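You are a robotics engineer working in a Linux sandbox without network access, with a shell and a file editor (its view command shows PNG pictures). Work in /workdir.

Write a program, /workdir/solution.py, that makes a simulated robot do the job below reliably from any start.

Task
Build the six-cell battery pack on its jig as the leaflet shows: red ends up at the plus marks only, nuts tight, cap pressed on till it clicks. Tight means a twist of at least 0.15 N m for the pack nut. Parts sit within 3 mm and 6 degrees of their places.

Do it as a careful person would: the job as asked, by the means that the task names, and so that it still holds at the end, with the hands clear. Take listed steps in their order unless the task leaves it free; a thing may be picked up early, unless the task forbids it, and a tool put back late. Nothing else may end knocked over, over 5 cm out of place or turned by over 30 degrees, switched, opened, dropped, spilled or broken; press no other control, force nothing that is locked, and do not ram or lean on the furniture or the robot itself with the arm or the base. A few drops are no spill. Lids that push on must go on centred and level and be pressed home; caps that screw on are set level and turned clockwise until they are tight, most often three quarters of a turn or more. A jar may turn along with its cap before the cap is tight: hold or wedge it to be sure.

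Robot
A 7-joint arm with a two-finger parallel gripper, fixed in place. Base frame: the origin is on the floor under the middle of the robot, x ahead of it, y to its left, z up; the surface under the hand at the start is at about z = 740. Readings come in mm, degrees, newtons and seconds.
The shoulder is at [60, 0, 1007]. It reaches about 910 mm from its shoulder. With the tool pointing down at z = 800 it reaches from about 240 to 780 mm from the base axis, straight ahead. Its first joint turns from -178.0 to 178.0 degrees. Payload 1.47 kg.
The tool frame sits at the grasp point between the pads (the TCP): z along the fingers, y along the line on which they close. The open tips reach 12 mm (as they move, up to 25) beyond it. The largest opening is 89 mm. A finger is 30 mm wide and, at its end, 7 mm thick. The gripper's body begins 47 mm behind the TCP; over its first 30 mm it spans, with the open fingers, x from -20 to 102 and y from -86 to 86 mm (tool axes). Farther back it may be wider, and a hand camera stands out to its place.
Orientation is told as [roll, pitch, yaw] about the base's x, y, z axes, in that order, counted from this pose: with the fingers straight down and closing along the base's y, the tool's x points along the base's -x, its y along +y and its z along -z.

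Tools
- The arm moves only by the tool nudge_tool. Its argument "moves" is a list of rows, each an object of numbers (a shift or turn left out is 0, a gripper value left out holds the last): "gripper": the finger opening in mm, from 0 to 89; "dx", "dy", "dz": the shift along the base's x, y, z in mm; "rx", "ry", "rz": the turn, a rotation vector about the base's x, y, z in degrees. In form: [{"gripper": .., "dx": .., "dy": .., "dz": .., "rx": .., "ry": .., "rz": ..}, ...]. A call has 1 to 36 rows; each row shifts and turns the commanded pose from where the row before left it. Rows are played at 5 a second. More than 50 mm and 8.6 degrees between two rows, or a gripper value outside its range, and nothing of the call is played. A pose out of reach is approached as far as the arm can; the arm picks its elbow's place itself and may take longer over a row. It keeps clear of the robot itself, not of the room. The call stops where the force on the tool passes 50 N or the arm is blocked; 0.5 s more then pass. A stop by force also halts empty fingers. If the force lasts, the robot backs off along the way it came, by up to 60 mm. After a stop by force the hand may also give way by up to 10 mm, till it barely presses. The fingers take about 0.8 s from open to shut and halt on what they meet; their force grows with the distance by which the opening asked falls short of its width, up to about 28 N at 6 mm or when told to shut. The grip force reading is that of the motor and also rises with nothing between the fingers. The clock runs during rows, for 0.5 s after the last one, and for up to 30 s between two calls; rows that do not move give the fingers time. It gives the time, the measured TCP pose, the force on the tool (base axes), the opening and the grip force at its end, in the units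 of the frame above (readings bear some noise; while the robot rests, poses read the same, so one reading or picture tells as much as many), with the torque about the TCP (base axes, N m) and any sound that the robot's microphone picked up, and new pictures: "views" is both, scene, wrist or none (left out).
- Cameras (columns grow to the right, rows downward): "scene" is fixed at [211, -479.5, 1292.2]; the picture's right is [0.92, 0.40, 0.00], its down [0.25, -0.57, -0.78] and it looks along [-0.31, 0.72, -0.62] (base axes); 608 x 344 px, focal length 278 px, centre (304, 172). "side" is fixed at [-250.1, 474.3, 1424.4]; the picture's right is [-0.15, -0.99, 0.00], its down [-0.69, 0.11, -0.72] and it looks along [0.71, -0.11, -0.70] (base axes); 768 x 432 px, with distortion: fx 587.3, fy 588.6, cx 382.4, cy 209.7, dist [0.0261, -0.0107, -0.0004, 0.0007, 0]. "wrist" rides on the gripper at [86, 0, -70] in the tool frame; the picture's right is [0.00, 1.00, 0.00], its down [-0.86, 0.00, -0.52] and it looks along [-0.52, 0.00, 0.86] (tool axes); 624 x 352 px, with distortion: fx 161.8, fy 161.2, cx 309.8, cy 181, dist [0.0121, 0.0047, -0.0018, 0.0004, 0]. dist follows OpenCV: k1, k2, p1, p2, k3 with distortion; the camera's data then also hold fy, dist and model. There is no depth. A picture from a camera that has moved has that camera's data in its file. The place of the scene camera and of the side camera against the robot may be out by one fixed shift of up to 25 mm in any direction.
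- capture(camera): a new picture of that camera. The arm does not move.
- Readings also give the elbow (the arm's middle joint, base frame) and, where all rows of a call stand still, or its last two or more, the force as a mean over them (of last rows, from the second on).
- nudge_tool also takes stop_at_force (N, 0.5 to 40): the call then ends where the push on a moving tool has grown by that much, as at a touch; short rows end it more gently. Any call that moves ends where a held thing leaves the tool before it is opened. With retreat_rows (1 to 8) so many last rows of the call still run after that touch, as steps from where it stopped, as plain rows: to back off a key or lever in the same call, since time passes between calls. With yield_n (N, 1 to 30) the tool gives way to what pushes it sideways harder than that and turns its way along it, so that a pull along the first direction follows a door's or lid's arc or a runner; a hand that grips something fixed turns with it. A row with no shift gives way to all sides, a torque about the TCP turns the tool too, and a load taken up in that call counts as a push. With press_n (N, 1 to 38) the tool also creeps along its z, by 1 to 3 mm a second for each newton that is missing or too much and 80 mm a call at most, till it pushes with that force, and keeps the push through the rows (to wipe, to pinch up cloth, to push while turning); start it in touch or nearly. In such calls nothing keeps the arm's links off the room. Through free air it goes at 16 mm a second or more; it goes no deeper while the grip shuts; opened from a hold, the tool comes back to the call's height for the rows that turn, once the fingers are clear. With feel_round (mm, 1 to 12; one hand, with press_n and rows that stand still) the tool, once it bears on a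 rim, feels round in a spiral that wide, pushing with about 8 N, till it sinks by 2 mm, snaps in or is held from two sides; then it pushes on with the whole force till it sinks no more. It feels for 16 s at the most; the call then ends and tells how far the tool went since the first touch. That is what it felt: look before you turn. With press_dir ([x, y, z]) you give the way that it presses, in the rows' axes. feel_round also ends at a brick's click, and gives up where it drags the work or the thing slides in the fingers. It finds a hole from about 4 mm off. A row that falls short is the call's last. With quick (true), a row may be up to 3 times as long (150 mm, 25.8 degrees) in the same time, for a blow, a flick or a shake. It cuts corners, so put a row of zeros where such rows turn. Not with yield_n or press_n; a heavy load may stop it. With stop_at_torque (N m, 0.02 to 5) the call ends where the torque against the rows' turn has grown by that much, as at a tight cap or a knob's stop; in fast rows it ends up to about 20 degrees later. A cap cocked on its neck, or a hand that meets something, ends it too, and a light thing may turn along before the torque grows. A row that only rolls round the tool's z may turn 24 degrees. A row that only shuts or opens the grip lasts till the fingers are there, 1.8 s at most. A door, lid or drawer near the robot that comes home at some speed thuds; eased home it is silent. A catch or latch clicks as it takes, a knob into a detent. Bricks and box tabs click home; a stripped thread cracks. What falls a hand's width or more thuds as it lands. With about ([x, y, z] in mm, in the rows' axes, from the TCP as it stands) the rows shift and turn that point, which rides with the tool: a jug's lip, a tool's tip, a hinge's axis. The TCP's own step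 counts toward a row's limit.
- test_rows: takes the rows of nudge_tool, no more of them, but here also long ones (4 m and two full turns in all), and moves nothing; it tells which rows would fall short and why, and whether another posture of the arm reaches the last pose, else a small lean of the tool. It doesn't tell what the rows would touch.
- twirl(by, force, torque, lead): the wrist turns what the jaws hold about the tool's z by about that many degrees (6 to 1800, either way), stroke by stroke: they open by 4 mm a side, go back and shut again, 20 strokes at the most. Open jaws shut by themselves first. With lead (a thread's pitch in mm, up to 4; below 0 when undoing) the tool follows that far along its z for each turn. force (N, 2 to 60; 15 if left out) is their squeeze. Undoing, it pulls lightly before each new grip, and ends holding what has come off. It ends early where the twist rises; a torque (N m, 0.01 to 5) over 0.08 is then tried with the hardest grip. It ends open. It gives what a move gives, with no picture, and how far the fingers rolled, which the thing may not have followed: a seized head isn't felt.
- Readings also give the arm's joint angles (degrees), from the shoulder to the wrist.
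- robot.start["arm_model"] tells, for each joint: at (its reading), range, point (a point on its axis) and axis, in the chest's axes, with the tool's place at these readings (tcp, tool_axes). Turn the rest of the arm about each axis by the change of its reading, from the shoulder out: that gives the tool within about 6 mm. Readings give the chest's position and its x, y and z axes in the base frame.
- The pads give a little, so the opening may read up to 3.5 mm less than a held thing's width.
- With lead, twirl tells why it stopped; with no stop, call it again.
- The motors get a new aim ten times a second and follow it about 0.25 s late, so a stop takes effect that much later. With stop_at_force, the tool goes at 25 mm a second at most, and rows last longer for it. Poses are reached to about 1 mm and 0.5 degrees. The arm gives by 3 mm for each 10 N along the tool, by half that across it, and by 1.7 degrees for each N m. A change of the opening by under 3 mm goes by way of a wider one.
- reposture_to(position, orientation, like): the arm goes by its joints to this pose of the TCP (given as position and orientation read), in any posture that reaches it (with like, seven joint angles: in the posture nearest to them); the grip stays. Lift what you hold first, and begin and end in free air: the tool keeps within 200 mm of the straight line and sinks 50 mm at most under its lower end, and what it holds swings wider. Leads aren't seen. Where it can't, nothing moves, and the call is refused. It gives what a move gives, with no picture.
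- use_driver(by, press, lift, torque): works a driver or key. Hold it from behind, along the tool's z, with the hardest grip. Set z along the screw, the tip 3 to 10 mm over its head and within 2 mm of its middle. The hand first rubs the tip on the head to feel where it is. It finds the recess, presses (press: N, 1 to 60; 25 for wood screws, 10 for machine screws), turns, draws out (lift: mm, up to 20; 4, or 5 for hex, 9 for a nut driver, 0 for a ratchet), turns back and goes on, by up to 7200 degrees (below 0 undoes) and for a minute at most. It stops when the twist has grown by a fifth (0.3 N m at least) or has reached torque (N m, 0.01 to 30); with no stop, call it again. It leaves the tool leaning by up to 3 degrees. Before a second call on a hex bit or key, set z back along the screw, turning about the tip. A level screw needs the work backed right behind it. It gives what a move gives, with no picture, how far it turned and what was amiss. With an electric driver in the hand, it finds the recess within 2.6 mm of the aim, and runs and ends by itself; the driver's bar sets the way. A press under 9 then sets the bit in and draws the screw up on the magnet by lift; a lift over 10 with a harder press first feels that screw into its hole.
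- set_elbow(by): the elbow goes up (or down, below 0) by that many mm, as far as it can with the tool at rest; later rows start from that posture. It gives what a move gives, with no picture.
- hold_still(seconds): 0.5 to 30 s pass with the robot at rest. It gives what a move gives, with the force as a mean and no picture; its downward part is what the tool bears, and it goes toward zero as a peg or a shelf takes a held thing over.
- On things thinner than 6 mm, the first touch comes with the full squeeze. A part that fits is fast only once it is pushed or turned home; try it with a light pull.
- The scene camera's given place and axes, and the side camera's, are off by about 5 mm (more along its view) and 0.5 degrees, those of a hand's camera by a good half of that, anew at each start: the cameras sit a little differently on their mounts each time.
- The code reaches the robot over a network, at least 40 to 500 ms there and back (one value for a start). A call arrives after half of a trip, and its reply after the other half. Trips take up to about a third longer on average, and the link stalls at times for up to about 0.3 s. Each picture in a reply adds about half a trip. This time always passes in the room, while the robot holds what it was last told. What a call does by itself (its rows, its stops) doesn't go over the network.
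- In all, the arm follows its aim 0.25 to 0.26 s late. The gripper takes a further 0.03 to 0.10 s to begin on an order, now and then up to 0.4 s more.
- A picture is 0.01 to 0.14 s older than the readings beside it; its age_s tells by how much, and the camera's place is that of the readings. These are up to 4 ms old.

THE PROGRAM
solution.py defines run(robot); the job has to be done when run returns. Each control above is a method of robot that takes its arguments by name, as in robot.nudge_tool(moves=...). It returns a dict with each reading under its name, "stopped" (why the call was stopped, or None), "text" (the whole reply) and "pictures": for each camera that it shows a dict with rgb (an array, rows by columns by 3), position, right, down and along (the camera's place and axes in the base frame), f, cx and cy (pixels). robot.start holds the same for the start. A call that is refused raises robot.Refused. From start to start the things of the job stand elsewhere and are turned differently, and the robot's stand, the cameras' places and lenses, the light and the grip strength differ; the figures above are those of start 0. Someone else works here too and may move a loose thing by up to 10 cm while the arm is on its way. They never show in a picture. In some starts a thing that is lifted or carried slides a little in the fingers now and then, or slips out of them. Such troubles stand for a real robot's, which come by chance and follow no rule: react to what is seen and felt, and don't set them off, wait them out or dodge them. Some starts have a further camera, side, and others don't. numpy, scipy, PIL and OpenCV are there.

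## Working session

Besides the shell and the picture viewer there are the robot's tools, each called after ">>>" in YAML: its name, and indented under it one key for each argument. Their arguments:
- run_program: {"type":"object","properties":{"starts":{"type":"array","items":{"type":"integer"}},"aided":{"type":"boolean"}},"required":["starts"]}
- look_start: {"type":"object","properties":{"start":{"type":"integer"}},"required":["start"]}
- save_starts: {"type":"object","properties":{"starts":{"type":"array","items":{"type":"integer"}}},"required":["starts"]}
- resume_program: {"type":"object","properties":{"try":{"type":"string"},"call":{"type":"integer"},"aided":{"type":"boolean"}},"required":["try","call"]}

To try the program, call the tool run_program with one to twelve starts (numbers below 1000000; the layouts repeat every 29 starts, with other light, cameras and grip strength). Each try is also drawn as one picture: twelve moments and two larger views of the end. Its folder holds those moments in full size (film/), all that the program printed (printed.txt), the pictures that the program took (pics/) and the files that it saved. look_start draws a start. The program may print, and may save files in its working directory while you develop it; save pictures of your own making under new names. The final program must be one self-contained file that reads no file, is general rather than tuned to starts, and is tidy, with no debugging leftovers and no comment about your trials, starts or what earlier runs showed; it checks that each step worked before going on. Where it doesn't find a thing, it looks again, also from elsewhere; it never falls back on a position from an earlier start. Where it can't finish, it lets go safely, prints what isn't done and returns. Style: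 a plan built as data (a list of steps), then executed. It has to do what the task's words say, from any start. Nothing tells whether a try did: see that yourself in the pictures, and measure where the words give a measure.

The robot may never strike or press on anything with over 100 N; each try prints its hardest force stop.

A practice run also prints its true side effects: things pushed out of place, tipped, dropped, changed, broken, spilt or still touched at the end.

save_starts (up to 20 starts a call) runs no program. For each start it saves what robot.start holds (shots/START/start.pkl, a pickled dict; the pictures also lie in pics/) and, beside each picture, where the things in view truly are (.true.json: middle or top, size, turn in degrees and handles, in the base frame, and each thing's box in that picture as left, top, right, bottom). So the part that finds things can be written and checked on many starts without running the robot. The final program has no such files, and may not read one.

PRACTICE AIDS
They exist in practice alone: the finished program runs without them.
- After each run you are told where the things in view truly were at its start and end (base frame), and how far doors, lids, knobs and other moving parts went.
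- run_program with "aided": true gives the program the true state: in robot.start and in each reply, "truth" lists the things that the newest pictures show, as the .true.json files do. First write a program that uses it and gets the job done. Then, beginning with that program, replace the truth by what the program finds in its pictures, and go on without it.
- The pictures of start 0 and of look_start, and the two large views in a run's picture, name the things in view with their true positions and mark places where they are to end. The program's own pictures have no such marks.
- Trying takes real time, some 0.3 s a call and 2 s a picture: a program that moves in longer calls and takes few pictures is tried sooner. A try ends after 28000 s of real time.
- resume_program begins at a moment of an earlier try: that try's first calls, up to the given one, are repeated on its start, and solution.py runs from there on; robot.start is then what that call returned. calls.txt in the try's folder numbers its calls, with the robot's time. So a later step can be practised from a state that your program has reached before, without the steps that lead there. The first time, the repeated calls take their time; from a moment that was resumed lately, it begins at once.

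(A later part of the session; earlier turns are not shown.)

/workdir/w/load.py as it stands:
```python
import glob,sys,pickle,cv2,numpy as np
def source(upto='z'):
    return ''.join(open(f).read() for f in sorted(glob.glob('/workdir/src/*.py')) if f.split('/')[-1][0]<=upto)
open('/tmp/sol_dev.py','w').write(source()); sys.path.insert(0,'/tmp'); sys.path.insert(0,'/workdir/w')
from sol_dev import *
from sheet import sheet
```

```bash
cd /workdir; cat src/h_handler.py
```

```text
# ---------------------------------------------------------------- picking up and putting down

SEATED = 2.4


def squared(hold, grasp):
    """A hold as the closing fingers leave it: with the thing square to them and midway between them."""
    R = swing(hold[:3, 1], grasp.hold[:3, 1]) @ hold[:3, :3]
    return pose(grasp.point - R @ (apply(inverse(hold), grasp.point) * (1, 0, 1)), R)


class Handler(Scout):
    """Takes things from where they lie to where they should be."""

    grasp = None

    def loose(self, *but):
        return [thing for thing in self.bench.others(*but) if thing.shape.grips and not thing.placed]

    def withdraw(self, distance=STANDOFF):
        arm = self.arm
        arm.lose_aim()
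        if not arm.line(shifted(arm.aim, distance * way_out(arm.aim)), 10, stop_at_force=15):
            raise Trouble(f"the hand can't draw back: {arm.stopped}")

    def pick(self, thing, grasp, photos):
        arm, name = self.arm, thing.shape.name
        T = thing.T @ grasp.hold
        self.travel(shifted(T, STANDOFF * way_out(T)), grasp.opening)
        photo, blockers = self.photo(), solids_of(self.bench.others(thing))
        edges, _, amount = evidence(thing, [photo], blockers)
        self.log("standoff", thing, edges, amount)
        if amount > 10 and edges < 0.2:
            raise Trouble(f"the {name} is no longer where it was")
        fit([thing], photos + [photo], [Prior(thing.T, 1, (0.3, 0.3, 1))], (2, 2), [blockers])
        T = thing.T @ grasp.hold
        for distance in (15, 0):
            if not arm.line(shifted(T, distance * way_out(T)), 5, stop_at_force=4) and gap(arm.tool, T)[0] > 2.5:
                raise Trouble(f"the fingers met something on the way to the {name}")
            arm.lose_aim()
        hold = squared(inverse(thing.T) @ arm.tool, grasp)
        if not -4.5 < arm.grip(0, 2) - grasp.width < 2:
            width = arm.opening
            arm.grip(grasp.opening)
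            raise Trouble(f"the fingers shut to {width:.0f} mm, which isn't the {name}")
        self.held, self.hold, self.grasp = thing, hold, grasp
        self.log("gripped", thing)
        if not arm.line(shifted(arm.aim, 26 * Z), 5, stop_at_force=12) or not self.holding():
            raise Trouble(f"the {name} didn't come up with the hand")

    def holding(self):
        return self.held is not None and self.arm.opening > max(self.grasp.width - 6, 2)

    def check_hold(self):
        """Looks at the held thing, and corrects the hold if it has slid or turned between the pads."""
        photo, thing = self.photo(), self.held
        axes, believed = photo.tool[:3, :3], thing.T
        point = apply(believed, self.grasp.point)
        fit([thing], [photo], [Prior(believed, (0.25, 0.25, 0.25), (0.3, 0.3, 0.7), axes)], (2, 2))
        steady = evidence(thing, [photo])[0]
        best = (steady + 0.15, thing.T)
        for drop, turn in grid((0, 5, 10, 16), (0, 8, -8, 20, -20)):
            R = spin(axes[:, 1], turn)
            thing.T = pose(point - R @ point - drop * way_out(photo.tool), R) @ believed
            fit([thing], [photo], [Prior(thing.T, (2, 0.3, 3), (0.5, 6, 1), axes)], (4, 3, 2, 2))
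            best = max(best, (evidence(thing, [photo])[0] - 0.002 * (drop + abs(turn)), thing.T), key=lambda entry: entry[0])
        thing.T = best[1]
        self.log("hold", thing, believed, steady, best[0])
        self.hold = inverse(thing.T) @ photo.tool

    def hover(self, goal, entry):
        """Brings the held thing to just over where it may first meet something; gives the tool's pose at the goal."""
        arm, name = self.arm, self.held.shape.name
        self.travel(shifted(goal @ self.hold, (entry + 25) * Z))
        self.check_hold()
        T = goal @ self.hold
        if self.bench.obstacles(self.held).gaps(hand_solids(self.grasp.width), [T]).min() < -1:
            raise Trouble(f"the {name} has shifted too far in the fingers")
        for height in (entry + 25, entry + 13, entry + 4):
            if not arm.line(shifted(T, height * Z), 4, stop_at_force=4):
                break
            arm.lose_aim()
        return T

    def lower(self, T, entry):
        """Lowers the held thing till it bears, feeling for its seat if it stops short; gives by how much it did."""
        arm, short = self.arm, np.inf
        for attempt in range(4):
            arm.line(shifted(arm.aim, (T[2, 3] - arm.aim[2, 3] - 6) * Z), 2.5, stop_at_force=6 if entry else 2.5)
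            arm.lose_aim()
            if not self.holding():
                raise Trouble(f"the {self.held.shape.name} slipped out")
            before, short = short, arm.tool[2, 3] - T[2, 3]
            self.log("lower", self.held, T)
            if short < SEATED or not entry or attempt == 3 or short < entry - 3 and before - short < 0.7:
                return short
            arm.follow([arm.aim] * 3, press_n=10, feel_round=3 + attempt, press_dir=[0, 0, -1])
            arm.lose_aim()

    def let_go(self):
        thing, self.held = self.held, None
        thing.T = self.arm.tool @ inverse(self.hold)
        self.arm.grip(self.grasp.width + RELEASE, 2)
        self.withdraw()

    def set_down(self, goal):
        thing = self.held
        if self.lower(self.hover(goal, 0), 0) > 12:
            raise Trouble(f"the {thing.shape.name} met something where it was to be set down")
        self.let_go()

    def resting_places(self, thing, up, keep_off=()):
        return self.free_places(thing, up, [self.bench.jig, *keep_off])

    def fetch(self, thing, goals, inspect=None, pending=()):
        """Picks the thing up, to go to one of the goals, after clearing the way; gives that goal.

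        goals gives (cost, pose) pairs. A thing that no one grip takes there is first set down in a handier way.
        """
        for _ in range(7):
            photos = self.locate(thing)
            if inspect:
                inspect(thing, photos)
            self.settle_doubts()
            wanted = goals()
            move = self.choose(thing, wanted, self.loose(thing, *pending))
            self.log("move", thing, move)
            if move is None:
                self.restage(thing, wanted[0][1][2, :3] if wanted else Z, photos)
            elif move.blockers:
                self.clear_away(move.blockers[0], [thing, *pending])
            else:
                self.pick(thing, move.grasp, photos)
                return move.goal
        raise Trouble(f"no way was found to take the {thing.shape.name}")

    def clear_away(self, thing, pending):
        self.set_down(self.fetch(thing, lambda: self.resting_places(thing, resting_axis(thing.shape, thing.T)[1], pending), None, pending))

    def restage(self, thing, up, photos):
        """Sets the thing down on bare bench, with the axis up, or as near to that as one grip allows."""
        for axis in sorted(thing.shape.ups, key=lambda axis: -axis @ up):
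            move = self.choose(thing, self.resting_places(thing, axis), [])
            if move:
                self.pick(thing, move.grasp, photos)
                return self.set_down(move.goal)
        raise Trouble(f"the {thing.shape.name} can't be gripped where it lies")

    def note_drop(self):
        """Takes the thing that was held to lie below the hand, and doubts what it may have hit."""
        thing, self.held = self.held, None
        thing.T = self.arm.tool @ inverse(self.hold)
        thing.T = shifted(thing.T, sunk(thing) * Z)
        for other in self.loose():
            other.doubtful |= np.linalg.norm(other.middle - thing.middle) < thing.shape.radius + other.shape.radius + 40

    def recover(self):
        """Gets the hand free and empty, and the arm back into its usual posture."""
        arm = self.arm
        if self.held and not self.holding():
            self.note_drop()
        if arm.tool[2, 3] < TABLE + 170:
            self.withdraw()
        if self.kinematics.misplaced(arm.reading["joint angles"], arm.tool):
            self.reset_posture()
        if self.held:
            thing = self.held
            self.check_hold()
            places = self.resting_places(thing, resting_axis(thing.shape, thing.T)[1])
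            obstacles = self.bench.obstacles(thing)
            costs = self.effort([T @ self.hold for _, T in places]) + [cost for cost, _ in places]
            costs += [min(self.crowding(obstacles, T @ self.hold, self.grasp.width + RELEASE, [])[0], 99) for _, T in places]
            self.set_down(places[np.argmin(costs)][1])

    def reset_posture(self):
        arm = self.arm
        arm.lose_aim()
        arm.line(shifted(arm.aim, max(1000 - arm.aim[2, 3], 0) * Z))
        bearing = self.kinematics.bearing(arm.aim[:3, 3])
        arm.reposture(pose(self.kinematics.shoulder * (1, 1, 0) + spin(Z, bearing) @ (400, 0, 1020), hand_axes(bearing, 10)))
```

```bash
cd /workdir; cat src/i_builder.py; cat w/mk.sh w/b1.py w/hook.py w/xp.py
```

```text
# ---------------------------------------------------------------- the job

# Heights in the holder's frame: where each part's origin ends, and how far over that it first meets the pack.
SEATS = {CELL: (SLOT_FLOOR + 35, 22.0), SPACER: (SHOULDER, 25.0), BOARD: (SLOT_FLOOR + 70, 13.0), NUT: (81.4, 5.6), CAP: (80.0, 10.5)}
NUT_HOME = SEATS[BOARD][0] + BOARD_TOP
PITCH, TWIST, LEAST_TWIST = 0.8, 0.24, 0.17
FLIP = pose(R=spin(X, 180))


class Builder(Handler):
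    """The steps of the leaflet. Each one raises Trouble unless it has seen or felt that it worked."""

    def __init__(self, robot):
        super().__init__(robot)
        self.pack = self.marks = None
        self.parts, self.turned = {}, {}

    def take_stock(self):
        self.find_jig()
        self.survey()

    def next_part(self, shape, merit=lambda thing: thing.score):
        self.settle_doubts()
        found = self.bench.all(shape, False)
        return max(found, key=merit) if found else next(thing for thing in self.bench.missing if thing.shape is shape)

    def sits(self, thing, goal, photos, felt=False):
        """Whether the photos show the thing at the goal, where its height may have been felt; if so, it counts as placed."""
        seen, blockers = Thing(thing.shape, goal), solids_of(self.bench.others(thing))
        wanted = seen.middle
        fit([seen], photos, [Prior(goal, (2, 2, 0.1), (0.3, 0.3, 1)) if felt else Prior(goal, 4, 5)], (3, 2, 2), [blockers])
        seen.score = score_of(seen, photos, blockers)[0]
        off = np.linalg.norm(seen.middle - wanted)
        lean = angle(seen.T[:3, 2], goal[:3, 2]) if thing.shape.round else gap(seen.T, goal)[1]
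        self.log("sits", seen, off, lean)
        thing.placed = seen.score > 0.33 and off < 3 and lean < (8 if thing.shape.radius < 50 else 2)
        if thing.placed:
            thing.T, thing.doubtful = goal, False
        return thing.placed

    def install(self, thing, seat, entry, inspect=None, press=None):
        """Puts the thing on its seat, and sees that it sits there."""
        name = thing.shape.name
        goal = self.fetch(thing, lambda: [(0, seat @ twin) for twin in thing.shape.twins], inspect)
        for _ in range(3):
            T = self.hover(goal, entry)
            short = self.lower(T, entry)
            if short < entry - 3:
                break
            self.withdraw(20)
        else:
            raise Trouble(f"the {name} doesn't go in")
        if press:
            press()
        self.let_go()
        thing.T = goal
        if not (short < SEATED and self.sits(thing, goal, [self.photo()], True) or self.sits(thing, goal, self.look_at(thing))):
            raise Trouble(f"the {name} doesn't sit in its place")

    def seat(self, shape, x=0.0):
        return self.pack @ pose((x, 0, SEATS[shape][0]))

    def read_marks(self, holder, photos):
        """Turns the holder's frame so that the marks are on its -y side."""
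        blockers = solids_of(self.bench.others(holder))
        for side in (None, -1, 1):
            if side:
                face = apply(holder.T, grid(SLOTS, [15.5 * side], [16]))
                photos = photos + self.look(face, 1, 72, holder, side * holder.T[:3, 1])
            front, back = (redness(holder, photos, side, blockers) for side in (-1, 1))
            self.log("marks", front, back)
            for values, other, turn in ((front, back, 0), (back, front, 180)):
                if (values > 0.2).sum() >= 2 or side == 1 and (other < 0.1).sum() >= 4 and not (other > 0.2).any():
                    holder.T = holder.T @ level((0, 0, 0), turn)
                    return
        raise Trouble("the holder's marks can't be read")

    def place_holder(self):
        holder, seat = self.next_part(HOLDER), self.bench.jig.T @ pose((0, 0, JIG_TOP))
        self.install(holder, seat, 12.0, self.read_marks)
        photos = self.look(apply(seat, grid(SLOTS, [-15.5], [16])), 2, 72, holder, -seat[:3, 1])
        blockers = solids_of(self.bench.others(holder))
        holder.T = seat
        fit([holder], photos, [Prior(seat, (0.7, 0.7, 0.05), (0.02, 0.02, 0.4))], (2, 2), [blockers])
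        marks = redness(holder, photos, -1, blockers)
        self.log("pack", inverse(seat) @ holder.T, marks)
        if np.isnan(marks).any() or (marks > 0.2).sum() != 3:
            holder.placed = False
            raise Trouble("three plus marks don't show on the arrow's side")
        self.pack, self.marks = holder.T, marks > 0.2

    def place_cell(self, plus, number):
        """The cell in that slot of those marked plus (red end up), or of the others (red end down)."""
        x = np.array(SLOTS)[self.marks == plus][number]
        up = 1 if plus else -1
        cell = self.next_part(CELL, lambda cell: 300 * round(up * cell.T[2, 2]) - np.linalg.norm(cell.middle - self.pack[:3, 3]))
        self.install(cell, self.seat(CELL, x) @ (np.eye(4) if plus else FLIP), SEATS[CELL][1])

    def place_plate(self, shape):
        self.install(self.next_part(shape), self.seat(shape), SEATS[shape][1])

    def place_nut(self, post):
        nut = self.next_part(NUT)
        self.install(nut, self.seat(NUT, post), SEATS[NUT][1])
        self.parts[post], self.turned[post] = nut, 0.0

    def stand_over_nut(self, post):
        """The open fingers round the nut, with the tool on the post's axis."""
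        arm, nut = self.arm, self.parts[post]
        height = max(SEATS[NUT][0] - PITCH * self.turned[post] / 360, NUT_HOME)
        nut.T = self.pack @ pose((post, 0, height))
        place = nut.T[:3, 3] + (tip_reach(2 * NUT_RADIUS) + NUT_COLLAR) * Z
        T = pose(place, hand_axes(self.kinematics.bearing(place)))
        if gap(arm.tool, T)[0] > 5:
            self.travel(shifted(T, 35 * Z), 2 * NUT_RADIUS + 14)
            arm.line(shifted(T, 14 * Z), 5, stop_at_force=4)
        else:
            T = pose(place, swing(arm.tool[:3, 2], -Z) @ arm.tool[:3, :3])
        for _ in range(2):
            arm.lose_aim()
            arm.line(T, 4, stop_at_force=4)
        if gap(arm.tool, T)[0] > 3:
            raise Trouble("the fingers don't get round the nut")

    def twirl(self, post, by):
        """Screws the nut on; gives the twist at which that ended early, or 0."""
        self.stand_over_nut(post)
        reply = self.arm.call("twirl", by=max(by, 30), force=20, torque=TWIST, lead=PITCH)
        self.arm.lose_aim()
        self.turned[post] += reply.get("fingers rolled", 0)
        self.log("twirl", reply)
        why = reply["stopped"] or ""
        if "hold nothing" in why:
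            self.parts[post].placed = False
            raise Trouble("the nut isn't on its post")
        told = re.search(r"([\d.]+) N m", why)
        return TWIST if "torque asked for" in why else float(told[1]) if told else 0.0

    def resists(self, post):
        """Whether the nut withstands the least twist that counts as tight, in one slow turn of the hand."""
        arm = self.arm
        self.stand_over_nut(post)
        arm.grip(0, 2)
        free = arm.follow([pose(arm.aim[:3, 3], spin(Z, -turn) @ arm.aim[:3, :3]) for turn in np.arange(1, 31) * 1.5],
                          stop_at_torque=LEAST_TWIST)
        why = arm.stopped
        self.log("resists", why)
        arm.grip(2 * NUT_RADIUS + 12, 2)
        arm.lose_aim()
        return not free and "torque" in why

    def run_down(self, post):
        """Screws the nut on till it is just clear of the board, which then still lies level."""
        wanted = (SEATS[NUT][0] - NUT_HOME - 0.8) / PITCH * 360
        for _ in range(4):
            if self.turned[post] > wanted - 30 or self.twirl(post, wanted - self.turned[post]):
                break
        self.withdraw()

    def tighten(self, post):
        full = (SEATS[NUT][0] - NUT_HOME) / PITCH * 360
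        for _ in range(7):
            twist = self.twirl(post, min(max(full - self.turned[post], 0) + 400, 1800))
            if twist > LEAST_TWIST or (twist or self.turned[post] > full + 350) and self.resists(post):
                break
        else:
            raise Trouble("the nut doesn't get tight")
        self.withdraw()
        nut = self.parts[post]
        if not self.sits(nut, self.pack @ pose((post, 0, NUT_HOME)), self.look_at(nut)):
            raise Trouble("the nut is stiff but not down on the board")

    def find_opening(self, cap, photos):
        """Turns the cap's frame so that its open end is at the bottom."""
        ends = {end: end * cap.T[:3, 2] for end in (1, -1) if end * cap.T[2, 2] > -0.5}
        for facing in ends.values():
            if len(ends) > 1:
                photos = photos + self.look(cap.middle[None], 1, 55, cap, facing)
        top, bottom = (np.nan_to_num(hollowness(cap, photos, end), nan=0.08) for end in (1, -1))
        self.log("opening", top, bottom)
        if top > bottom:
            cap.T = cap.T @ pose((0, 0, CAP_TOP)) @ FLIP

    def press_cap(self):
        arm = self.arm
        for force in (14, 20, 26):
            if "snap" not in arm.heard:
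                arm.follow([arm.aim] * 8, press_n=force, press_dir=[0, 0, -1])
                arm.lose_aim()
                self.log("press", force)
        if "snap" not in arm.heard:
            raise Trouble("the cap didn't click")

    def place_cap(self):
        board = self.bench.all(BOARD)[0]
        seat = self.seat(CAP)
        fit([board], self.look_at(board), [Prior(board.T, (0.7, 0.7, 0.2), (0.2, 0.1, 0.4))], (2, 2), [solids_of(self.bench.others(board))])
        self.arm.heard = ""
        self.install(self.next_part(CAP), level((*board.T[:2, 3], seat[2, 3]), heading(board.T[:3, 0])), SEATS[CAP][1],
                     self.find_opening, self.press_cap)

    def stand_clear(self):
        self.arm.glide(self.raised(self.arm.aim, 1000))


Step = namedtuple("Step", "text action arguments")

PLAN = [
    Step("find the jig and the parts", Builder.take_stock, ()),
    Step("put the holder in the jig", Builder.place_holder, ()),
    *(Step(f"put in cell {n + 1} with its red end up", Builder.place_cell, (True, n)) for n in range(3)),
    *(Step(f"put in cell {n + 1} with its red end down", Builder.place_cell, (False, n)) for n in range(3)),
    Step("put on the spacer", Builder.place_plate, (SPACER,)),
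    Step("put on the contact board", Builder.place_plate, (BOARD,)),
    Step("put on the first nut", Builder.place_nut, (POSTS[0],)),
    Step("run the first nut down", Builder.run_down, (POSTS[0],)),
    Step("put on the second nut", Builder.place_nut, (POSTS[1],)),
    Step("tighten the second nut", Builder.tighten, (POSTS[1],)),
    Step("tighten the first nut", Builder.tighten, (POSTS[0],)),
    Step("make sure that the second nut is still tight", Builder.tighten, (POSTS[1],)),
    Step("press on the cap", Builder.place_cap, ()),
    Step("take the hand clear", Builder.stand_clear, ()),
]
ATTEMPTS = 4


def attempt(builder, step):
    """Tries a step, and again after each trouble; tells whether it was done."""
    for _ in range(ATTEMPTS):
        try:
            step.action(builder, *step.arguments)
            return True
        except Trouble as trouble:
            print(f"Trying to {step.text}: {trouble}.")
        for _ in range(ATTEMPTS):
            try:
                builder.recover()
                break
            except Trouble as trouble:
                print(f"Freeing the hand: {trouble}.")
    return False


def build(builder):
    for number, step in enumerate(PLAN):
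        builder.log("step", step.text)
        if not attempt(builder, step):
            print("Not done: " + "; ".join(step.text for step in PLAN[number:]) + ".")
            return
    print("The pack is built.")
#!/bin/bash
cat /workdir/src/*.py /workdir/w/hook.py /workdir/w/xp.py /workdir/w/$1 > /workdir/solution.py
class Noted(Builder):
    def log(s,what,*a):
        spy=s.arm.robot; r=s.arm.reading; f=lambda v,n=1:np.round(np.array(v,float),n).tolist()
        last=next((q for _,q in spy.log[::-1] if q.get('truth')),{})
        if what=='step': spy.tag=a[0]; m='=== '+a[0]; s.dump()
        elif what=='examine': m='examine %s at %s: '%(a[0].shape.name,f(a[1].middle,0))+' ; '.join('%.2f/%.2f %s %s'%(o.score,o.likeness,f(o.middle,0),versus(o,last)) for o in a[2][:2])
        elif what=='standoff': m='standoff %.2f/%.0f'%a[1:]
        elif what=='gripped': m='gripped w %.1f F %s'%(s.arm.opening,r['force'])
        elif what=='move':
            mv=a[1]
            m='move none' if mv is None else 'move cost %.1f grasp %.1f open %.0f tilt %.0f>%.0f blockers %s goal %s'%(mv.cost,mv.grasp.cost,mv.grasp.opening,angle((a[0].T@mv.grasp.hold)[:3,2],-Z),angle((mv.goal@mv.grasp.hold)[:3,2],-Z),[b.shape.name for b in mv.blockers],f(mv.goal[:3,3],0))
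        elif what=='hold':
            ax=s.arm.tool[:3,:3]; m='hold %.2f>%.2f d %s r %s w %.1f truth %s'%(a[2],a[3]-0.15,f(ax.T@(apply(a[0].T,s.grasp.point)-apply(a[1],s.grasp.point))),f(ax.T@rotvec(a[0].T[:3,:3]@a[1][:3,:3].T)),s.arm.opening,versus(a[0],last))
        elif what=='lower': m='lower err %s F %s'%(f(s.arm.tool[:3,3]-a[1][:3,3]),r['force'])
        elif what=='sits': m='sits %.2f off %.1f lean %.1f %s'%(a[0].score,a[1],a[2],versus(a[0],last))
        elif what=='pack': m='pack %s %s'%(desc(a[0]),f(a[1],2))
        elif what=='twirl': m='twirl %s %s z %.1f %s'%(a[0].get('fingers rolled'),a[0]['stopped'],r['position'][2],[t['centre'] for t in last.get('truth',[]) if 'pack nut' in t['name']])
        elif what=='press': m='press %s F %s z %.1f heard %s'%(a[0],r.get('mean force',r['force']),r['position'][2],s.arm.heard)
        else: m=what+' '+' '.join(str(f(v,2)) if not isinstance(v,str) else v for v in a)
        s.notes.write('#%d t%.0f %s\n'%(len(spy.log)-1,r['time_s'],m)); s.notes.flush()
    def dump(s):
        b=s.bench; idx=lambda th:b.things.index(th)
        s.states[len(s.arm.robot.log)-1]=_pickle.dumps(dict(things=[(t.shape.name,t.T,t.score,t.placed,t.doubtful) for t in b.things],missing=[(t.shape.name,t.T) for t in b.missing],leads={k.name:v for k,v in b.leads.items()},clutter=b.clutter,bare=(b.bare,b.corner,b.step),mount=s.arm.lens.mount,pack=s.pack,marks=s.marks,turned=s.turned,parts={k:idx(v) for k,v in s.parts.items() if v in b.things},step=s.arm.robot.tag))
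def experiment(spy):
    import builtins,time
    B=Noted(spy); B.notes=open('notes.txt','w'); B.states={}
    def p(*a): builtins.print(*a); B.log('!!',*map(str,a))
    globals()['print']=p
    try: build(B)
    finally:
        _pickle.dump(B.states,open('states.pkl','wb')); B.log('cpu',time.process_time())


import pickle as _pickle
class Spy:
    """dev only: logs every call"""
    def __init__(s,robot):
        s._r=robot; s.start=robot.start; s.Refused=robot.Refused; s.log=[('start',robot.start)]; s.tag=''; s.verbose=False
    def __getattr__(s,name):
        f=getattr(s._r,name)
        def g(**k):
            r=f(**k); r['_call']=(name,{a:b for a,b in k.items() if a!='moves'},len(k.get('moves',[]))); s.log.append((s.tag,r))
            if s.verbose and 'position' in r:
                std=('time_s','position','orientation','force','wrist_torque','gripper_width','grasp_force','joint angles','stopped','text','pictures','elbow','chest position','chest axes','truth','arm_model','_call','mean force',"joints allow a turn about the tool's z of")
                print('#%d'%(len(s.log)-1),s.tag,name[:5],r['time_s'],r['position'],r['orientation'],'F',r.get('mean force',r['force']),'T',r['wrist_torque'],'w',r['gripper_width'],r['grasp_force'],(r['stopped'] or '')[:70],{a:b for a,b in r.items() if a not in std} or '')
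            return r
        return g
    def save(s): _pickle.dump(s.log,open('log.pkl','wb'))
def desc(T): return '%s yaw %.2f tilt %.2f'%(np.round(T[:3,3],2),heading(T[:3,0]),tilt_of(T))
def run(robot):
    spy=Spy(robot)
    try: experiment(spy)
    finally: spy.save()
NAMES={'cell holder':'holder','battery cell':'cell','cell spacer':'spacer','contact board':'board','pack nut':'nut','connector cap':'cap','cell stand':'cell stand','nut board':'nut tray','pack parts board':'parts tray'}
def versus(th,reply):
    c=[t for t in reply.get('truth',[]) if NAMES.get(t['name'])==th.shape.name]
    if not c: return '? tilt %.0f'%tilt_of(th.T)
    t=min(c,key=lambda t:np.linalg.norm(th.middle-t['centre'])); d=th.middle-t['centre']
    if np.linalg.norm(d)>15: return 'FALSE'
    return 'd%s dyaw %.0f tilt %.0f/%d'%(np.round(d,1),wrap(heading(th.T[:3,0])-t['yaw']) if not th.shape.round else 0,tilt_of(th.T),t['tilt'])
def resume(spy,s=0,mount=((-0.03,0.65,5.15),(-0.10,-0.16,0.026))):
    import pickle
    st=pickle.load(open('/workdir/shots/%d/start.pkl'%s,'rb'))
    spy.start=dict(st,**{k:v for k,v in spy.start.items() if k!='pictures'})
    arm=Arm(spy)
    arm.lens.mount=pose(mount[0],Rotation.from_rotvec(mount[1],degrees=True).as_matrix())
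    return arm
def tr(r,keys): return [(t['name'][:9],t['centre'],t['yaw'],t['tilt']) for t in r.get('truth',[]) if any(k in t['name'] for k in keys)]
def show(r,keys=('pack nut','contact','cap')): print('>>',' | '.join(l for l in r['text'].splitlines() if not l.startswith(('chest','elbow','truth','force','grasp_f'))),'\n   ',tr(r,keys))
```

```bash
cd /workdir; cat runs/023_start5/notes.txt | cut -c1-260; echo; cat runs/023_start5/printed.txt | head -40; cat w/cl.py w/dev.py
```

```text
#0 t0 === find the jig and the parts
#29 t38 === put the holder in the jig
#33 t67 examine cell at [278.0, 499.0, 781.0]: 0.63/0.95 [278.0, 498.0, 781.0] d[1.1 0.5 1.1] dyaw 0 tilt 180/180 ; 0.37/0.69 [406.0, 427.0, 752.0] FALSE
#38 t77 examine holder at [506.0, 555.0, 784.0]: 0.69/0.62 [506.0, 555.0, 784.0] d[0.6 0.8 0.6] dyaw 180 tilt 0/0
#38 t77 marks [nan, -0.12, -0.1, -0.11, -0.1, -0.11] [nan, nan, nan, nan, 0.02, 0.61]
#40 t83 marks [nan, -0.12, -0.09, -0.09, -0.09, -0.1] [nan, nan, nan, nan, 0.02, 0.61]
#43 t90 marks [nan, -0.12, -0.09, -0.09, -0.09, -0.1] [0.02, 0.63, 0.02, 0.63, 0.02, 0.61]
#43 t90 move cost 4.2 grasp 0.9 open 48 tilt 12>12 blockers [] goal [485.0, 401.0, 748.0]
#46 t95 standoff 0.73/180
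#49 t100 gripped w 29.9 F [0.7, -0.4, -0.5]
#51 t103 !! Trying to put the holder in the jig: a move ended early: the pose is out of reach.
#52 t103 hold 0.59>0.60 d [0.3, 1.2, -0.4] r [0.3, -0.0, -0.0] w 29.9 truth d[0.5 1.2 1. ] dyaw -0 tilt 0/0
#53 t105 !! Freeing the hand: a move ended early: the pose is out of reach.
#54 t105 hold 0.77>0.77 d [-0.1, 0.0, -0.0] r [-0.1, -0.0, -0.0] w 29.9 truth d[0.6 1.5 1.1] dyaw -0 tilt 0/0
#55 t107 !! Freeing the hand: a move ended early: the pose is out of reach.
#56 t107 hold 0.76>0.76 d [-0.5, -0.1, -0.2] r [0.0, 0.1, -0.0] w 29.9 truth d[1.4 0.4 0.9] dyaw -0 tilt 0/0
#57 t109 !! Freeing the hand: a move ended early: the pose is out of reach.
#58 t109 hold 0.74>0.74 d [0.3, 0.1, 0.1] r [0.0, -0.1, 0.0] w 29.9 truth d[1.3 1.4 0.5] dyaw -0 tilt 0/0
#59 t111 !! Freeing the hand: a move ended early: the pose is out of reach.
#60 t112 !! Trying to put the holder in the jig: a move ended early: the pose is out of reach.
#61 t112 hold 0.75>0.75 d [0.1, -0.1, -0.1] r [-0.1, -0.1, -0.0] w 29.9 truth d[0.8 0.7 1.1] dyaw -0 tilt 0/0
#62 t116 !! Freeing the hand: a move ended early: the pose is out of reach.
#63 t116 hold 0.70>0.70 d [0.1, -0.2, -0.0] r [0.0, 0.0, 0.0] w 29.9 truth d[0.8 1.2 0.5] dyaw -0 tilt 3/3
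#65 t122 hold 0.29>0.64 d [-0.7, -1.4, 5.2] r [-0.2, 0.1, -0.0] w 29.9 truth d[0.7 0.3 0.8] dyaw 0 tilt 0/0
#69 t128 lower err [1.6, 0.5, 1.0] F [-0.7, -0.1, 2.1]
#77 t144 examine holder at [667.0, 401.0, 785.0]: 0.57/0.61 [667.0, 401.0, 783.0] d[0.7 1.1 0.4] dyaw -0 tilt 0/0
#77 t144 marks [nan, nan, nan, nan, nan, nan] [-0.08, -0.08, -0.06, -0.08, -0.12, -0.13]
#80 t153 marks [nan, nan, nan, nan, nan, nan] [-0.08, -0.08, -0.06, -0.08, -0.12, -0.13]
#83 t161 marks [nan, nan, nan, nan, nan, nan] [-0.07, -0.08, -0.07, -0.08, -0.11, -0.13]
#83 t161 move cost 3.9 grasp 0.9 open 48 tilt 12>12 blockers [] goal [485.0, 401.0, 748.0]
#85 t165 standoff 0.78/182
#88 t170 gripped w 30.2 F [0.6, -0.3, 0.0]
#92 t179 hold 0.04>0.13 d [1.1, 0.2, 8.2] r [0.1, -21.1, 0.4] w 0.0 truth FALSE
#94 t182 !! Trying to put the holder in the jig: the holder slipped out.
#101 t195 examine holder at [477.0, 411.0, 814.0]: 0.44/0.51 [464.0, 372.0, 771.0] d[ 0.7  0.2 -0.4] dyaw 180 tilt 86/88
#106 t210 examine holder at [464.0, 372.0, 771.0]: 0.53/0.39 [463.0, 373.0, 772.0] d[0.5 1.1 1.2] dyaw 180 tilt 87/88
#111 t219 examine spacer at [386.0, 332.0, 760.0]: 0.91/0.85 [386.0, 332.0, 760.0] d[0.4 1.1 0.4] dyaw 180 tilt 0/0
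#116 t228 examine cell at [388.0, 536.0, 781.0]: 0.70/0.97 [388.0, 535.0, 781.0] d[1.3 0.1 0.9] dyaw 0 tilt 180/180
#120 t236 examine cell at [351.0, 499.0, 781.0]: 0.56/0.88 [351.0, 499.0, 781.0] d[0.3 0.7 0.9] dyaw 0 tilt 180/180
#129 t256 examine nut at [494.0, 322.0, 747.0]: 0.67/1.70 [495.0, 322.0, 746.0] d[1.7 0.9 0.5] dyaw 0 tilt 4/0
#135 t268 examine holder at [463.0, 373.0, 772.0]: 0.58/0.61 [464.0, 373.0, 771.0] d[0.9 0.8 0.3] dyaw 180 tilt 88/88
#135 t268 marks [-0.08, -0.07, -0.08, -0.08, -0.07, -0.07] [nan, nan, nan, nan, nan, nan]
#138 t273 marks [-0.08, -0.07, -0.08, -0.08, -0.07, -0.06] [nan, nan, nan, nan, nan, nan]
#141 t279 marks [-0.08, -0.07, -0.08, -0.08, -0.07, -0.06] [nan, nan, nan, nan, nan, nan]
#141 t279 move none
#141 t279 !! Trying to put the holder in the jig: the holder can't be gripped where it lies.
#142 t282 !! Not done: put the holder in the jig; put in cell 1 with its red end up; put in cell 2 with its red end up; put in cell 3 with its red end up; put in cell 1 with its red end down; put in cell 2 with its red end down; put in cell 3 with its red end 
#142 t282 cpu 53.36

Trying to put the holder in the jig: a move ended early: the pose is out of reach.
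Freeing the hand: a move ended early: the pose is out of reach.
Freeing the hand: a move ended early: the pose is out of reach.
Freeing the hand: a move ended early: the pose is out of reach.
Freeing the hand: a move ended early: the pose is out of reach.
Trying to put the holder in the jig: a move ended early: the pose is out of reach.
Freeing the hand: a move ended early: the pose is out of reach.
Trying to put the holder in the jig: the holder slipped out.
Trying to put the holder in the jig: the holder can't be gripped where it lies.
Not done: put the holder in the jig; put in cell 1 with its red end up; put in cell 2 with its red end up; put in cell 3 with its red end up; put in cell 1 with its red end down; put in cell 2 with its red end down; put in cell 3 with its red end down; put on the spacer; put on the contact board; put on the first nut; run the first nut down; put on the second nut; tighten the second nut; tighten the first nut; make sure that the second nut is still tight; press on the cap; take the hand clear.
import pickle,sys,numpy as np
L=pickle.load(open('/workdir/runs/%s/log.pkl'%sys.argv[1],'rb'))
idx=eval(sys.argv[2]) if len(sys.argv)>2 else [i for i,(t,r) in enumerate(L) if 'out of reach' in r.get('text','') or ('limit' in (r.get('stopped') or '')) or 'blocked' in (r.get('stopped') or '')]
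for i in idx:
    t,r=L[i]
    if 'position' not in r or (r.get('_call',[''])[0]=='capture'): continue
    std=('chest','elbow','truth','force','grasp_f','time_s','position','orient','wrist_t','gripper_w','joint','mean f')
    print('#%d'%i,r.get('_call',[''])[0][:5],r.get('_call',[0,0,0])[2],np.round(r['position']).astype(int).tolist(),np.round(r['orientation']).astype(int).tolist(),'q',np.round(r['joint angles']).astype(int).tolist(),'F',np.round(r['force']).astype(int).tolist(),'w%.0f'%r['gripper_width'],' | '.join(l for l in r['text'].splitlines() if not l.startswith(std))[:170])
from load import *
from scipy.spatial.transform import Rotation as Rot
R0=np.diag([-1.,1.,-1.])
def tool_of(r): return pose(r['position'],Rot.from_euler('xyz',r['orientation'],degrees=True).as_matrix()@R0)
def photos_of(run,lens=None):
    lens=lens or Lens(); out=[]; last=None
    for t,r in pickle.load(open(run+'/log.pkl','rb')):
        if not r: continue
        if 'position' in r: last=r
        if 'wrist' in r.get('pictures',{}):
            p=Photo(r['pictures']['wrist'],tool_of(last),last['gripper_width'],lens); p.tag=t; p.reply=r; out.append(p)
    return out,lens
PAL=np.array([[255,0,0],[255,128,0],[255,255,0],[0,200,0],[0,0,255],[0,0,0],[220,220,220],[160,150,110],[110,140,160],[255,0,255]],np.uint8)
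def draw(photo,things,sc=2,crop=None,blockers=Solids(),hand=False,labels=False,gamma=0.75):
    im=PAL[photo.labels] if labels else (255*(photo.rgb/255.)**gamma).astype(np.uint8)
    im=cv2.resize(im[:,:,::-1],None,fx=sc,fy=sc,interpolation=cv2.INTER_NEAREST if labels else cv2.INTER_CUBIC)
    if hand:
        cs,_=cv2.findContours(cv2.resize(photo.hand.astype(np.uint8),None,fx=sc,fy=sc,interpolation=0),cv2.RETR_LIST,cv2.CHAIN_APPROX_NONE); cv2.drawContours(im,cs,-1,(255,0,255),1)
    for t in things:
        rows=t.shape.outline(apply(inverse(t.T),photo.eye)); px,seen=photo.shows(apply(t.T,rows[:,:3]),t.solids+blockers)
        for u,v in px[seen]:
            cv2.circle(im,(int(((u+.5)*sc-.5)*16),int(((v+.5)*sc-.5)*16)),14,(0,255,0),-1,cv2.LINE_AA,4)
    if crop is not None:
        if len(crop)==2:
            u,v=photo.project(np.array(crop[0],float))[0]; h=crop[1]
            return cv2.getRectSubPix(im,(int(2*h*sc),int(2*h*sc)),(float(np.clip(u,0,623)*sc),float(np.clip(v,0,351)*sc)))
        im=im[int(crop[1]*sc):int(crop[3]*sc),int(crop[0]*sc):int(crop[2]*sc)].copy()
    return im
def desc(T): return '%s yaw %.2f tilt %.2f'%(np.round(T[:3,3],2),heading(T[:3,0]),tilt_of(T))
NAMES={'cell holder':'holder','battery cell':'cell','cell spacer':'spacer','contact board':'board','pack nut':'nut','connector cap':'cap','cell stand':'stand','nut board':'nut tray','pack parts board':'tray'}
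def truth_of(P):
    T={}
    for p in P:
        for t in p.reply.get('truth',[]):
            if t['name'] in NAMES: T[(t['name'],tuple(np.round(np.array(t['centre'])/4)))]=t
    return list(T.values())
def versus(th,TR):
    c=[t for t in TR if NAMES[t['name']]==th.shape.name]
    if not c: return '?'
    t=min(c,key=lambda t:np.linalg.norm(th.middle-t['centre'])); d=th.middle-t['centre']
    if np.linalg.norm(d)>15: return 'FALSE'
    return 'd%s dyaw %.0f tilt %.0f/%d'%(np.round(d,1),wrap(heading(th.T[:3,0])-t['yaw']),tilt_of(th.T),t['tilt'])
def find_jig0(P):
    H=Hull(P,(400,100),520,4,20); out=[]
    for sc,T in H.guesses(JIG,4):
        yaw=heading(T[:3,0])+(180 if T[:2,1]@T[:2,3]<0 else 0)
        j=Thing(JIG,level(np.r_[T[:2,3],740],yaw)); fit([j],P,[Prior(j.T,(8,8,1),(.1,.1,5))],(4,3,2,2)); e=evidence(j,P); out.append((e[0]+0.3*e[1],j))
    return max(out,key=lambda o:o[0])[1]
def ortho(photo,T,xs,ys,z,res=0.5):
    gx,gy=np.meshgrid(np.arange(xs[0],xs[1],res),np.arange(ys[1],ys[0],-res))
    px,_=photo.project(apply(T,np.stack([gx,gy,0*gx+z],-1)))
    im=cv2.remap(photo.rgb,px[...,0].astype(np.float32),px[...,1].astype(np.float32),cv2.INTER_CUBIC)[:,:,::-1].copy()
    for x in range(int(np.ceil(xs[0]/50))*50,xs[1],50):
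        cv2.line(im,(int((x-xs[0])/res),0),(int((x-xs[0])/res),6),(0,255,255)); cv2.putText(im,str(x),(int((x-xs[0])/res)+2,26),0,0.35,(0,255,255))
    for y in range(int(np.ceil(ys[0]/50))*50,ys[1],50):
        cv2.line(im,(0,int((ys[1]-y)/res)),(6,int((ys[1]-y)/res)),(0,255,255)); cv2.putText(im,str(y),(8,int((ys[1]-y)/res)+4),0,0.35,(0,255,255))
    return im
NAMES.update({'cell stand':'cell stand','pack parts board':'parts tray'})
SH={s.name:s for s in (JIG,STAND,TRAY,PEGBOARD,HOLDER,CELL,SPACER,BOARD,NUT,CAP)}
def zoom(P,point,things=(),half=30,sc=3,n=4,labels=False):
    Q=sorted([p for p in P if p.shows(np.array([point],float),margin=12)[1][0]],key=lambda p:np.linalg.norm(p.eye-point))[:n]
    return [draw(p,things,sc,(point,half),labels=labels) for p in Q]+[np.zeros((2*half*sc,2*half*sc,3),np.uint8)]*(n-len(Q))
def photos_at(run,idx,mount=None):
    L=pickle.load(open(run+'/log.pkl','rb')); lens=Lens(); out=[]; last=None
    if mount is not None: lens.mount=mount
    for i,(t,r) in enumerate(L):
        if 'position' in r: last=r
        if i in idx and 'wrist' in r.get('pictures',{}):
            p=Photo(r['pictures']['wrist'],tool_of(last),last['gripper_width'],lens); p.tag=t; p.reply=r; p.i=i; out.append(p)
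    return out,lens
```

```bash
cd /workdir; grep -v -E "lower|gripped|standoff|hold " runs/023_start14/notes.txt | cut -c1-230; cat w/t9.py w/t6.py; ls /tmp/*.pkl
```

```text
#0 t0 === find the jig and the parts
#29 t40 === put the holder in the jig
#33 t71 examine cell at [169.0, 534.0, 781.0]: 0.72/1.04 [169.0, 534.0, 781.0] d[-0.7 -0.1  0.8] dyaw 0 tilt 180/180
#42 t93 examine nut at [537.0, 552.0, 759.0]: 0.40/0.26 [682.0, 451.0, 749.0] FALSE
#51 t120 examine nut at [682.0, 451.0, 749.0]: 
#67 t164 examine nut at [78.0, 655.0, 748.0]: 0.53/0.70 [13.0, 785.0, 754.0] FALSE ; 0.31/0.52 [-16.0, 750.0, 750.0] FALSE
#77 t190 examine nut at [13.0, 785.0, 754.0]: 
#112 t267 examine nut at [20.0, 812.0, 748.0]: 0.30/0.89 [19.0, 811.0, 748.0] FALSE
#118 t282 examine nut at [19.0, 811.0, 748.0]: 0.30/0.86 [19.0, 810.0, 745.0] FALSE
#125 t306 examine nut at [19.0, 810.0, 745.0]: 
#134 t331 examine nut at [749.0, 452.0, 758.0]: 
#144 t361 examine nut at [7.0, 789.0, 757.0]: 0.34/0.59 [-81.0, 868.0, 759.0] FALSE
#153 t389 examine nut at [-81.0, 868.0, 759.0]: 0.46/0.66 [-83.0, 886.0, 755.0] FALSE
#158 t403 examine nut at [-83.0, 886.0, 755.0]: 0.36/0.55 [-82.0, 887.0, 750.0] FALSE
#167 t438 examine nut at [539.0, 557.0, 752.0]: 
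#177 t466 examine nut at [732.0, 407.0, 749.0]: 0.42/0.30 [608.0, 510.0, 759.0] FALSE
#187 t492 examine nut at [608.0, 510.0, 759.0]: 0.51/0.40 [739.0, 404.0, 751.0] FALSE
#197 t526 examine nut at [739.0, 404.0, 751.0]: 0.35/0.57 [612.0, 271.0, 746.0] FALSE
#204 t542 examine nut at [492.0, 107.0, 748.0]: 0.36/0.31 [375.0, 229.0, 755.0] FALSE
#211 t557 examine nut at [375.0, 229.0, 755.0]: 
#211 t557 !! the nut wasn't found
#216 t567 examine holder at [428.0, 518.0, 784.0]: 0.49/0.68 [428.0, 517.0, 784.0] d[-0.3 -0.5  0.5] dyaw -180 tilt 0/0
#223 t589 examine holder at [428.0, 517.0, 784.0]: 0.63/0.69 [428.0, 518.0, 784.0] d[-0.4 -0.5  0.5] dyaw -180 tilt 0/0
#223 t589 marks [nan, nan, nan, nan, nan, nan] [0.02, 0.57, 0.02, 0.57, 0.01, 0.57]
#223 t589 move cost 4.2 grasp 0.9 open 48 tilt 12>12 blockers [] goal [378.0, 435.0, 748.0]
#240 t622 sits 0.63 off 0.7 lean 0.1 d[-0.2  0.3  0.5] dyaw -0 tilt 0/0
#246 t638 pack [-0.66  0.46  0.01] yaw -0.06 tilt 0.00 [0.58, 0.13, 0.55, 0.11, 0.58, 0.1]
#246 t638 === put in cell 1 with its red end up
#251 t648 examine cell at [127.0, 473.0, 775.0]: 0.80/0.78 [127.0, 473.0, 775.0] d[-0.2 -0.4 -0. ] dyaw 0 tilt 0/0
#251 t648 move cost 1.3 grasp 0.5 open 39 tilt 0>0 blockers [] goal [335.0, 478.0, 787.0]
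#268 t675 sits 0.41 off 0.9 lean 0.0 d[-0.5  0.4 -0.5] dyaw 0 tilt 0/0
#268 t675 === put in cell 2 with its red end up
#273 t686 examine cell at [278.0, 720.0, 775.0]: 0.81/0.71 [279.0, 720.0, 775.0] d[-0.3 -0.3 -0.1] dyaw 0 tilt 0/0
#273 t686 move cost 4.5 grasp 0.9 open 39 tilt 12>12 blockers [] goal [369.0, 444.0, 787.0]
#290 t718 sits 0.69 off 0.5 lean 0.0 d[-0.3 -0.4 -0.5] dyaw 0 tilt 0/0
#290 t718 === put in cell 3 with its red end up
#294 t726 examine cell at [70.0, 519.0, 775.0]: 0.78/0.82 [70.0, 519.0, 775.0] d[-0.7 -0.7 -0.3] dyaw 0 tilt 0/0
#294 t726 move cost 1.2 grasp 0.5 open 39 tilt 0>0 blockers [] goal [403.0, 410.0, 787.0]
#311 t756 sits 0.76 off 0.1 lean 0.0 d[-0.9  0.  -0.5] dyaw 0 tilt 0/0
#311 t756 === put in cell 1 with its red end down
#315 t764 examine cell at [243.0, 536.0, 781.0]: 0.68/1.02 [243.0, 536.0, 781.0] d[-0.9 -0.3  1.1] dyaw 0 tilt 180/180
#315 t764 move cost 3.8 grasp 0.5 open 39 tilt 0>0 blockers [] goal [352.0, 461.0, 787.0]
#332 t794 sits 0.34 off 1.0 lean 0.0 FALSE
#332 t794 === put in cell 2 with its red end down
#336 t802 examine cell at [279.0, 574.0, 781.0]: 0.73/1.04 [279.0, 573.0, 780.0] d[-0.3 -0.6  0.3] dyaw 0 tilt 180/180
#336 t802 move cost 4.4 grasp 0.5 open 39 tilt 0>0 blockers [] goal [386.0, 427.0, 787.0]
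#354 t835 sits 0.42 off 1.2 lean 0.0 d[-0.4 -0.2  0.5] dyaw 0 tilt 180/180
#354 t835 === put in cell 3 with its red end down
#358 t843 examine cell at [169.0, 534.0, 781.0]: 0.65/0.95 [170.0, 534.0, 781.0] d[-0.4 -0.3  0.5] dyaw 0 tilt 180/180
#358 t843 move cost 2.4 grasp 0.5 open 39 tilt 0>0 blockers [] goal [420.0, 393.0, 787.0]
#377 t876 sits 0.44 off 1.0 lean 0.0 d[-0.5  0.1  0.5] dyaw 0 tilt 180/180
#377 t876 === put on the spacer
#381 t884 examine spacer at [308.0, 360.0, 760.0]: 0.91/0.92 [308.0, 360.0, 760.0] d[-0.8 -0.3 -0. ] dyaw 180 tilt 0/0
#381 t884 move cost 2.5 grasp 0.5 open 48 tilt 0>0 blockers [] goal [378.0, 435.0, 810.0]
#399 t918 sits 0.71 off 1.0 lean 0.1 d[-1.1 -0.5  0. ] dyaw 180 tilt 0/0
#399 t918 === put on the contact board
#403 t926 examine board at [262.0, 319.0, 764.0]: 0.82/1.58 [262.0, 318.0, 764.0] d[-1.  -0.7  0.6] dyaw -0 tilt 0/0
#403 t926 move cost 6.3 grasp 2.0 open 26 tilt 0>0 blockers [] goal [378.0, 435.0, 822.0]
#419 t955 sits 0.77 off 0.7 lean 0.3 d[-0.  -0.2 -0.7] dyaw -0 tilt 0/0
#419 t955 === put on the first nut
#425 t968 examine nut at [546.0, 449.0, 747.0]: 0.71/1.90 [546.0, 449.0, 746.0] d[-0.4  0.2  0.4] dyaw 0 tilt 0/0
#425 t968 move cost 1.4 grasp 0.5 open 42 tilt 0>0 blockers [] goal [320.0, 493.0, 829.0]
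#441 t996 sits 0.60 off 0.8 lean 0.0 d[-0.4 -0.3 -0.1] dyaw 0 tilt 0/0
#441 t996 === run the first nut down
#446 t1064 twirl 1060.0 None z 857.2 [[341.0, 404.0, 752.0], [320.0, 493.0, 834.0]]
#449 t1121 twirl 586.0 the twist at the wrist rose to the torque asked for z 855.5 [[341.0, 404.0, 752.0], [321.0, 493.0, 832.0]]
#450 t1123 === put on the second nut
#487 t1192 examine nut at [29.0, 808.0, 747.0]: 
#496 t1222 examine nut at [-0.0, 796.0, 747.0]: 0.30/0.80 [13.0, 805.0, 744.0] FALSE
#501 t1238 examine nut at [13.0, 805.0, 744.0]: 
#510 t1268 examine nut at [745.0, 448.0, 763.0]: 
#519 t1293 examine nut at [536.0, 554.0, 756.0]: 
#526 t1310 examine nut at [547.0, 160.0, 750.0]: 
#533 t1332 examine nut at [493.0, 110.0, 750.0]: 
#533 t1332 !! Trying to put on the second nut: the nut wasn't found.
#570 t1404 examine nut at [20.0, 812.0, 748.0]: 0.31/0.89 [19.0, 811.0, 748.0] FALSE
#576 t1419 examine nut at [19.0, 811.0, 748.0]: 0.45/0.86 [-75.0, 899.0, 751.0] FALSE
#585 t1438 examine nut at [-75.0, 899.0, 751.0]: 0.33/0.67 [11.0, 809.0, 755.0] FALSE
#594 t1459 examine nut at [-2.0, 777.0, 755.0]: 
#603 t1490 examine nut at [753.0, 455.0, 755.0]: 
#612 t1516 examine nut at [537.0, 558.0, 752.0]: 
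#622 t1545 examine nut at [737.0, 404.0, 749.0]: 0.40/0.29 [620.0, 509.0, 750.0] FALSE
#631 t1569 examine nut at [620.0, 509.0, 750.0]: 0.40/0.43 [755.0, 401.0, 747.0] FALSE
#640 t1598 examine nut at [755.0, 401.0, 747.0]: 0.45/0.55 [773.0, 440.0, 758.0] FALSE ; 0.47/0.26 [716.0, 447.0, 753.0] FALSE
#647 t1612 examine nut at [795.0, 688.0, 751.0]: 
#647 t1612 !! Trying to put on the second nut: the nut wasn't found.
#684 t1686 examine nut at [20.0, 812.0, 748.0]: 0.31/0.87 [19.0, 811.0, 747.0] FALSE
#690 t1702 examine nut at [19.0, 811.0, 747.0]: 0.30/0.83 [18.0, 811.0, 747.0] FALSE
#697 t1722 examine nut at [18.0, 811.0, 747.0]: 
#699 t1732 !! Trying to put on the second nut: a move ended early: stopped in row 2: the force on the tool passed its limit at 50 N (the readings are from after the stop); the commanded pose is now the measured one.
#701 t1736 !! Trying to put on the second nut: a move ended early: the pose is out of reach.
#701 t1736 !! Not done: put on the second nut; tighten the second nut; tighten the first nut; make sure that the second nut is still tight; press on the cap; take the hand clear.
#701 t1736 cpu 239.55
from dev import *
import time
runs=sorted(glob.glob('../runs/017_*'))+['../runs/019_start14','../runs/019_start19','../runs/019_start5']
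for run in runs:
    if len(sys.argv)>1 and run.split('start')[1] not in sys.argv[1:]: continue
    if '019' in run:
        things,mount,cl=pickle.load(open(run+'/world.pkl','rb')); lens=Lens(); lens.mount=mount
        P,lens=photos_of(run,lens); TR=truth_of(P); P=[p for p in P if p.tag==''][-12:]
    else:
        things,mount=pickle.load(open('/tmp/%s.pkl'%run[8:],'rb')); lens=Lens(); lens.mount=mount
        P,lens=photos_of(run,lens); TR=truth_of(P); P=P[-12:]
    known=[Thing(SH[n],T) for n,T in things if n!='nut']
    H=Hull(P,known[0].T[:3,3],400,4); t=time.time()
    f=detect(NUT,14,H,P,known,wanted=2)
    print(run[8:],'%.0fs'%(time.time()-t),[t['tilt'] for t in TR if t['name']=='pack nut'],' '.join('%.2f/%.2f%s(%d)'%(th.score,th.likeness,{'F':'F','?':'?'}.get(versus(th,TR)[0],'*'),tilt_of(th.T)) for th in f[:7]),[i for i,th in enumerate(f) if versus(th,TR)[0]=='d'])
from dev import *
import time
from t5 import topmap
ims=[]
for run in sorted(glob.glob('../runs/017_*')):
    if len(sys.argv)>1 and run.split('start')[1] not in sys.argv[1:]: continue
    P,lens=photos_of(run); TR=truth_of(P); jig=find_jig0(P[-6:-2]); t=time.time(); P=P[-12:]
    fit([jig],P,[on_bench(jig)],(6,5,4,3,2,2),lens=lens)
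    H=Hull(P,jig.T[:3,3],400,4); b=Bench(); b.things=[jig]; out=[]
    for i in (0,2,4,8,10): b.add_clutter(stereo(P[i],P[i+1]),P)
    for shape,n,k in KIT:
        f=detect(shape,k,H,P,b.things); b.things+=f[:n]
        out.append(shape.name[:7]+' '+' '.join('%.2f/%.2f%s'%(th.score,th.likeness,{'F':'F','?':'?'}.get(versus(th,TR)[0],'')+('(%d)'%tilt_of(th.T) if shape.small else '')) for th in f[max(0,n-2):n+1]))
    for th in b.things: b.claim(th)
    out.append(str(lens.mount[:3,3].round(1))+" dz %.1f"%np.median([th.middle[2]-min(TR,key=lambda t:np.linalg.norm(th.middle-t["centre"]))["centre"][2] for th in b.things if th.shape is CELL] if TR else [0]))
    print(run[8:],"%.0fs"%(time.time()-t)," | ".join(out[3:]),"F" in "".join(o.split()[1] for o in out[:3]))
    ims.append(topmap(np.concatenate([b.clutter+d for d in grid((-2,0,2),(-2,0,2),[0])]+[apply(th.T,th.shape.skin) for th in b.things]),jig.T,3))
    pickle.dump(([(th.shape.name,th.T) for th in b.things],lens.mount),open('/tmp/%s.pkl'%run[8:],'wb'))
sheet(ims,5,'a.png',1)
/tmp/017_start0.pkl
/tmp/017_start1.pkl
/tmp/017_start10.pkl
/tmp/017_start11.pkl
/tmp/017_start12.pkl
/tmp/017_start14.pkl
/tmp/017_start3.pkl
/tmp/017_start7.pkl
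/tmp/017_start8.pkl
/tmp/017_start9.pkl
```

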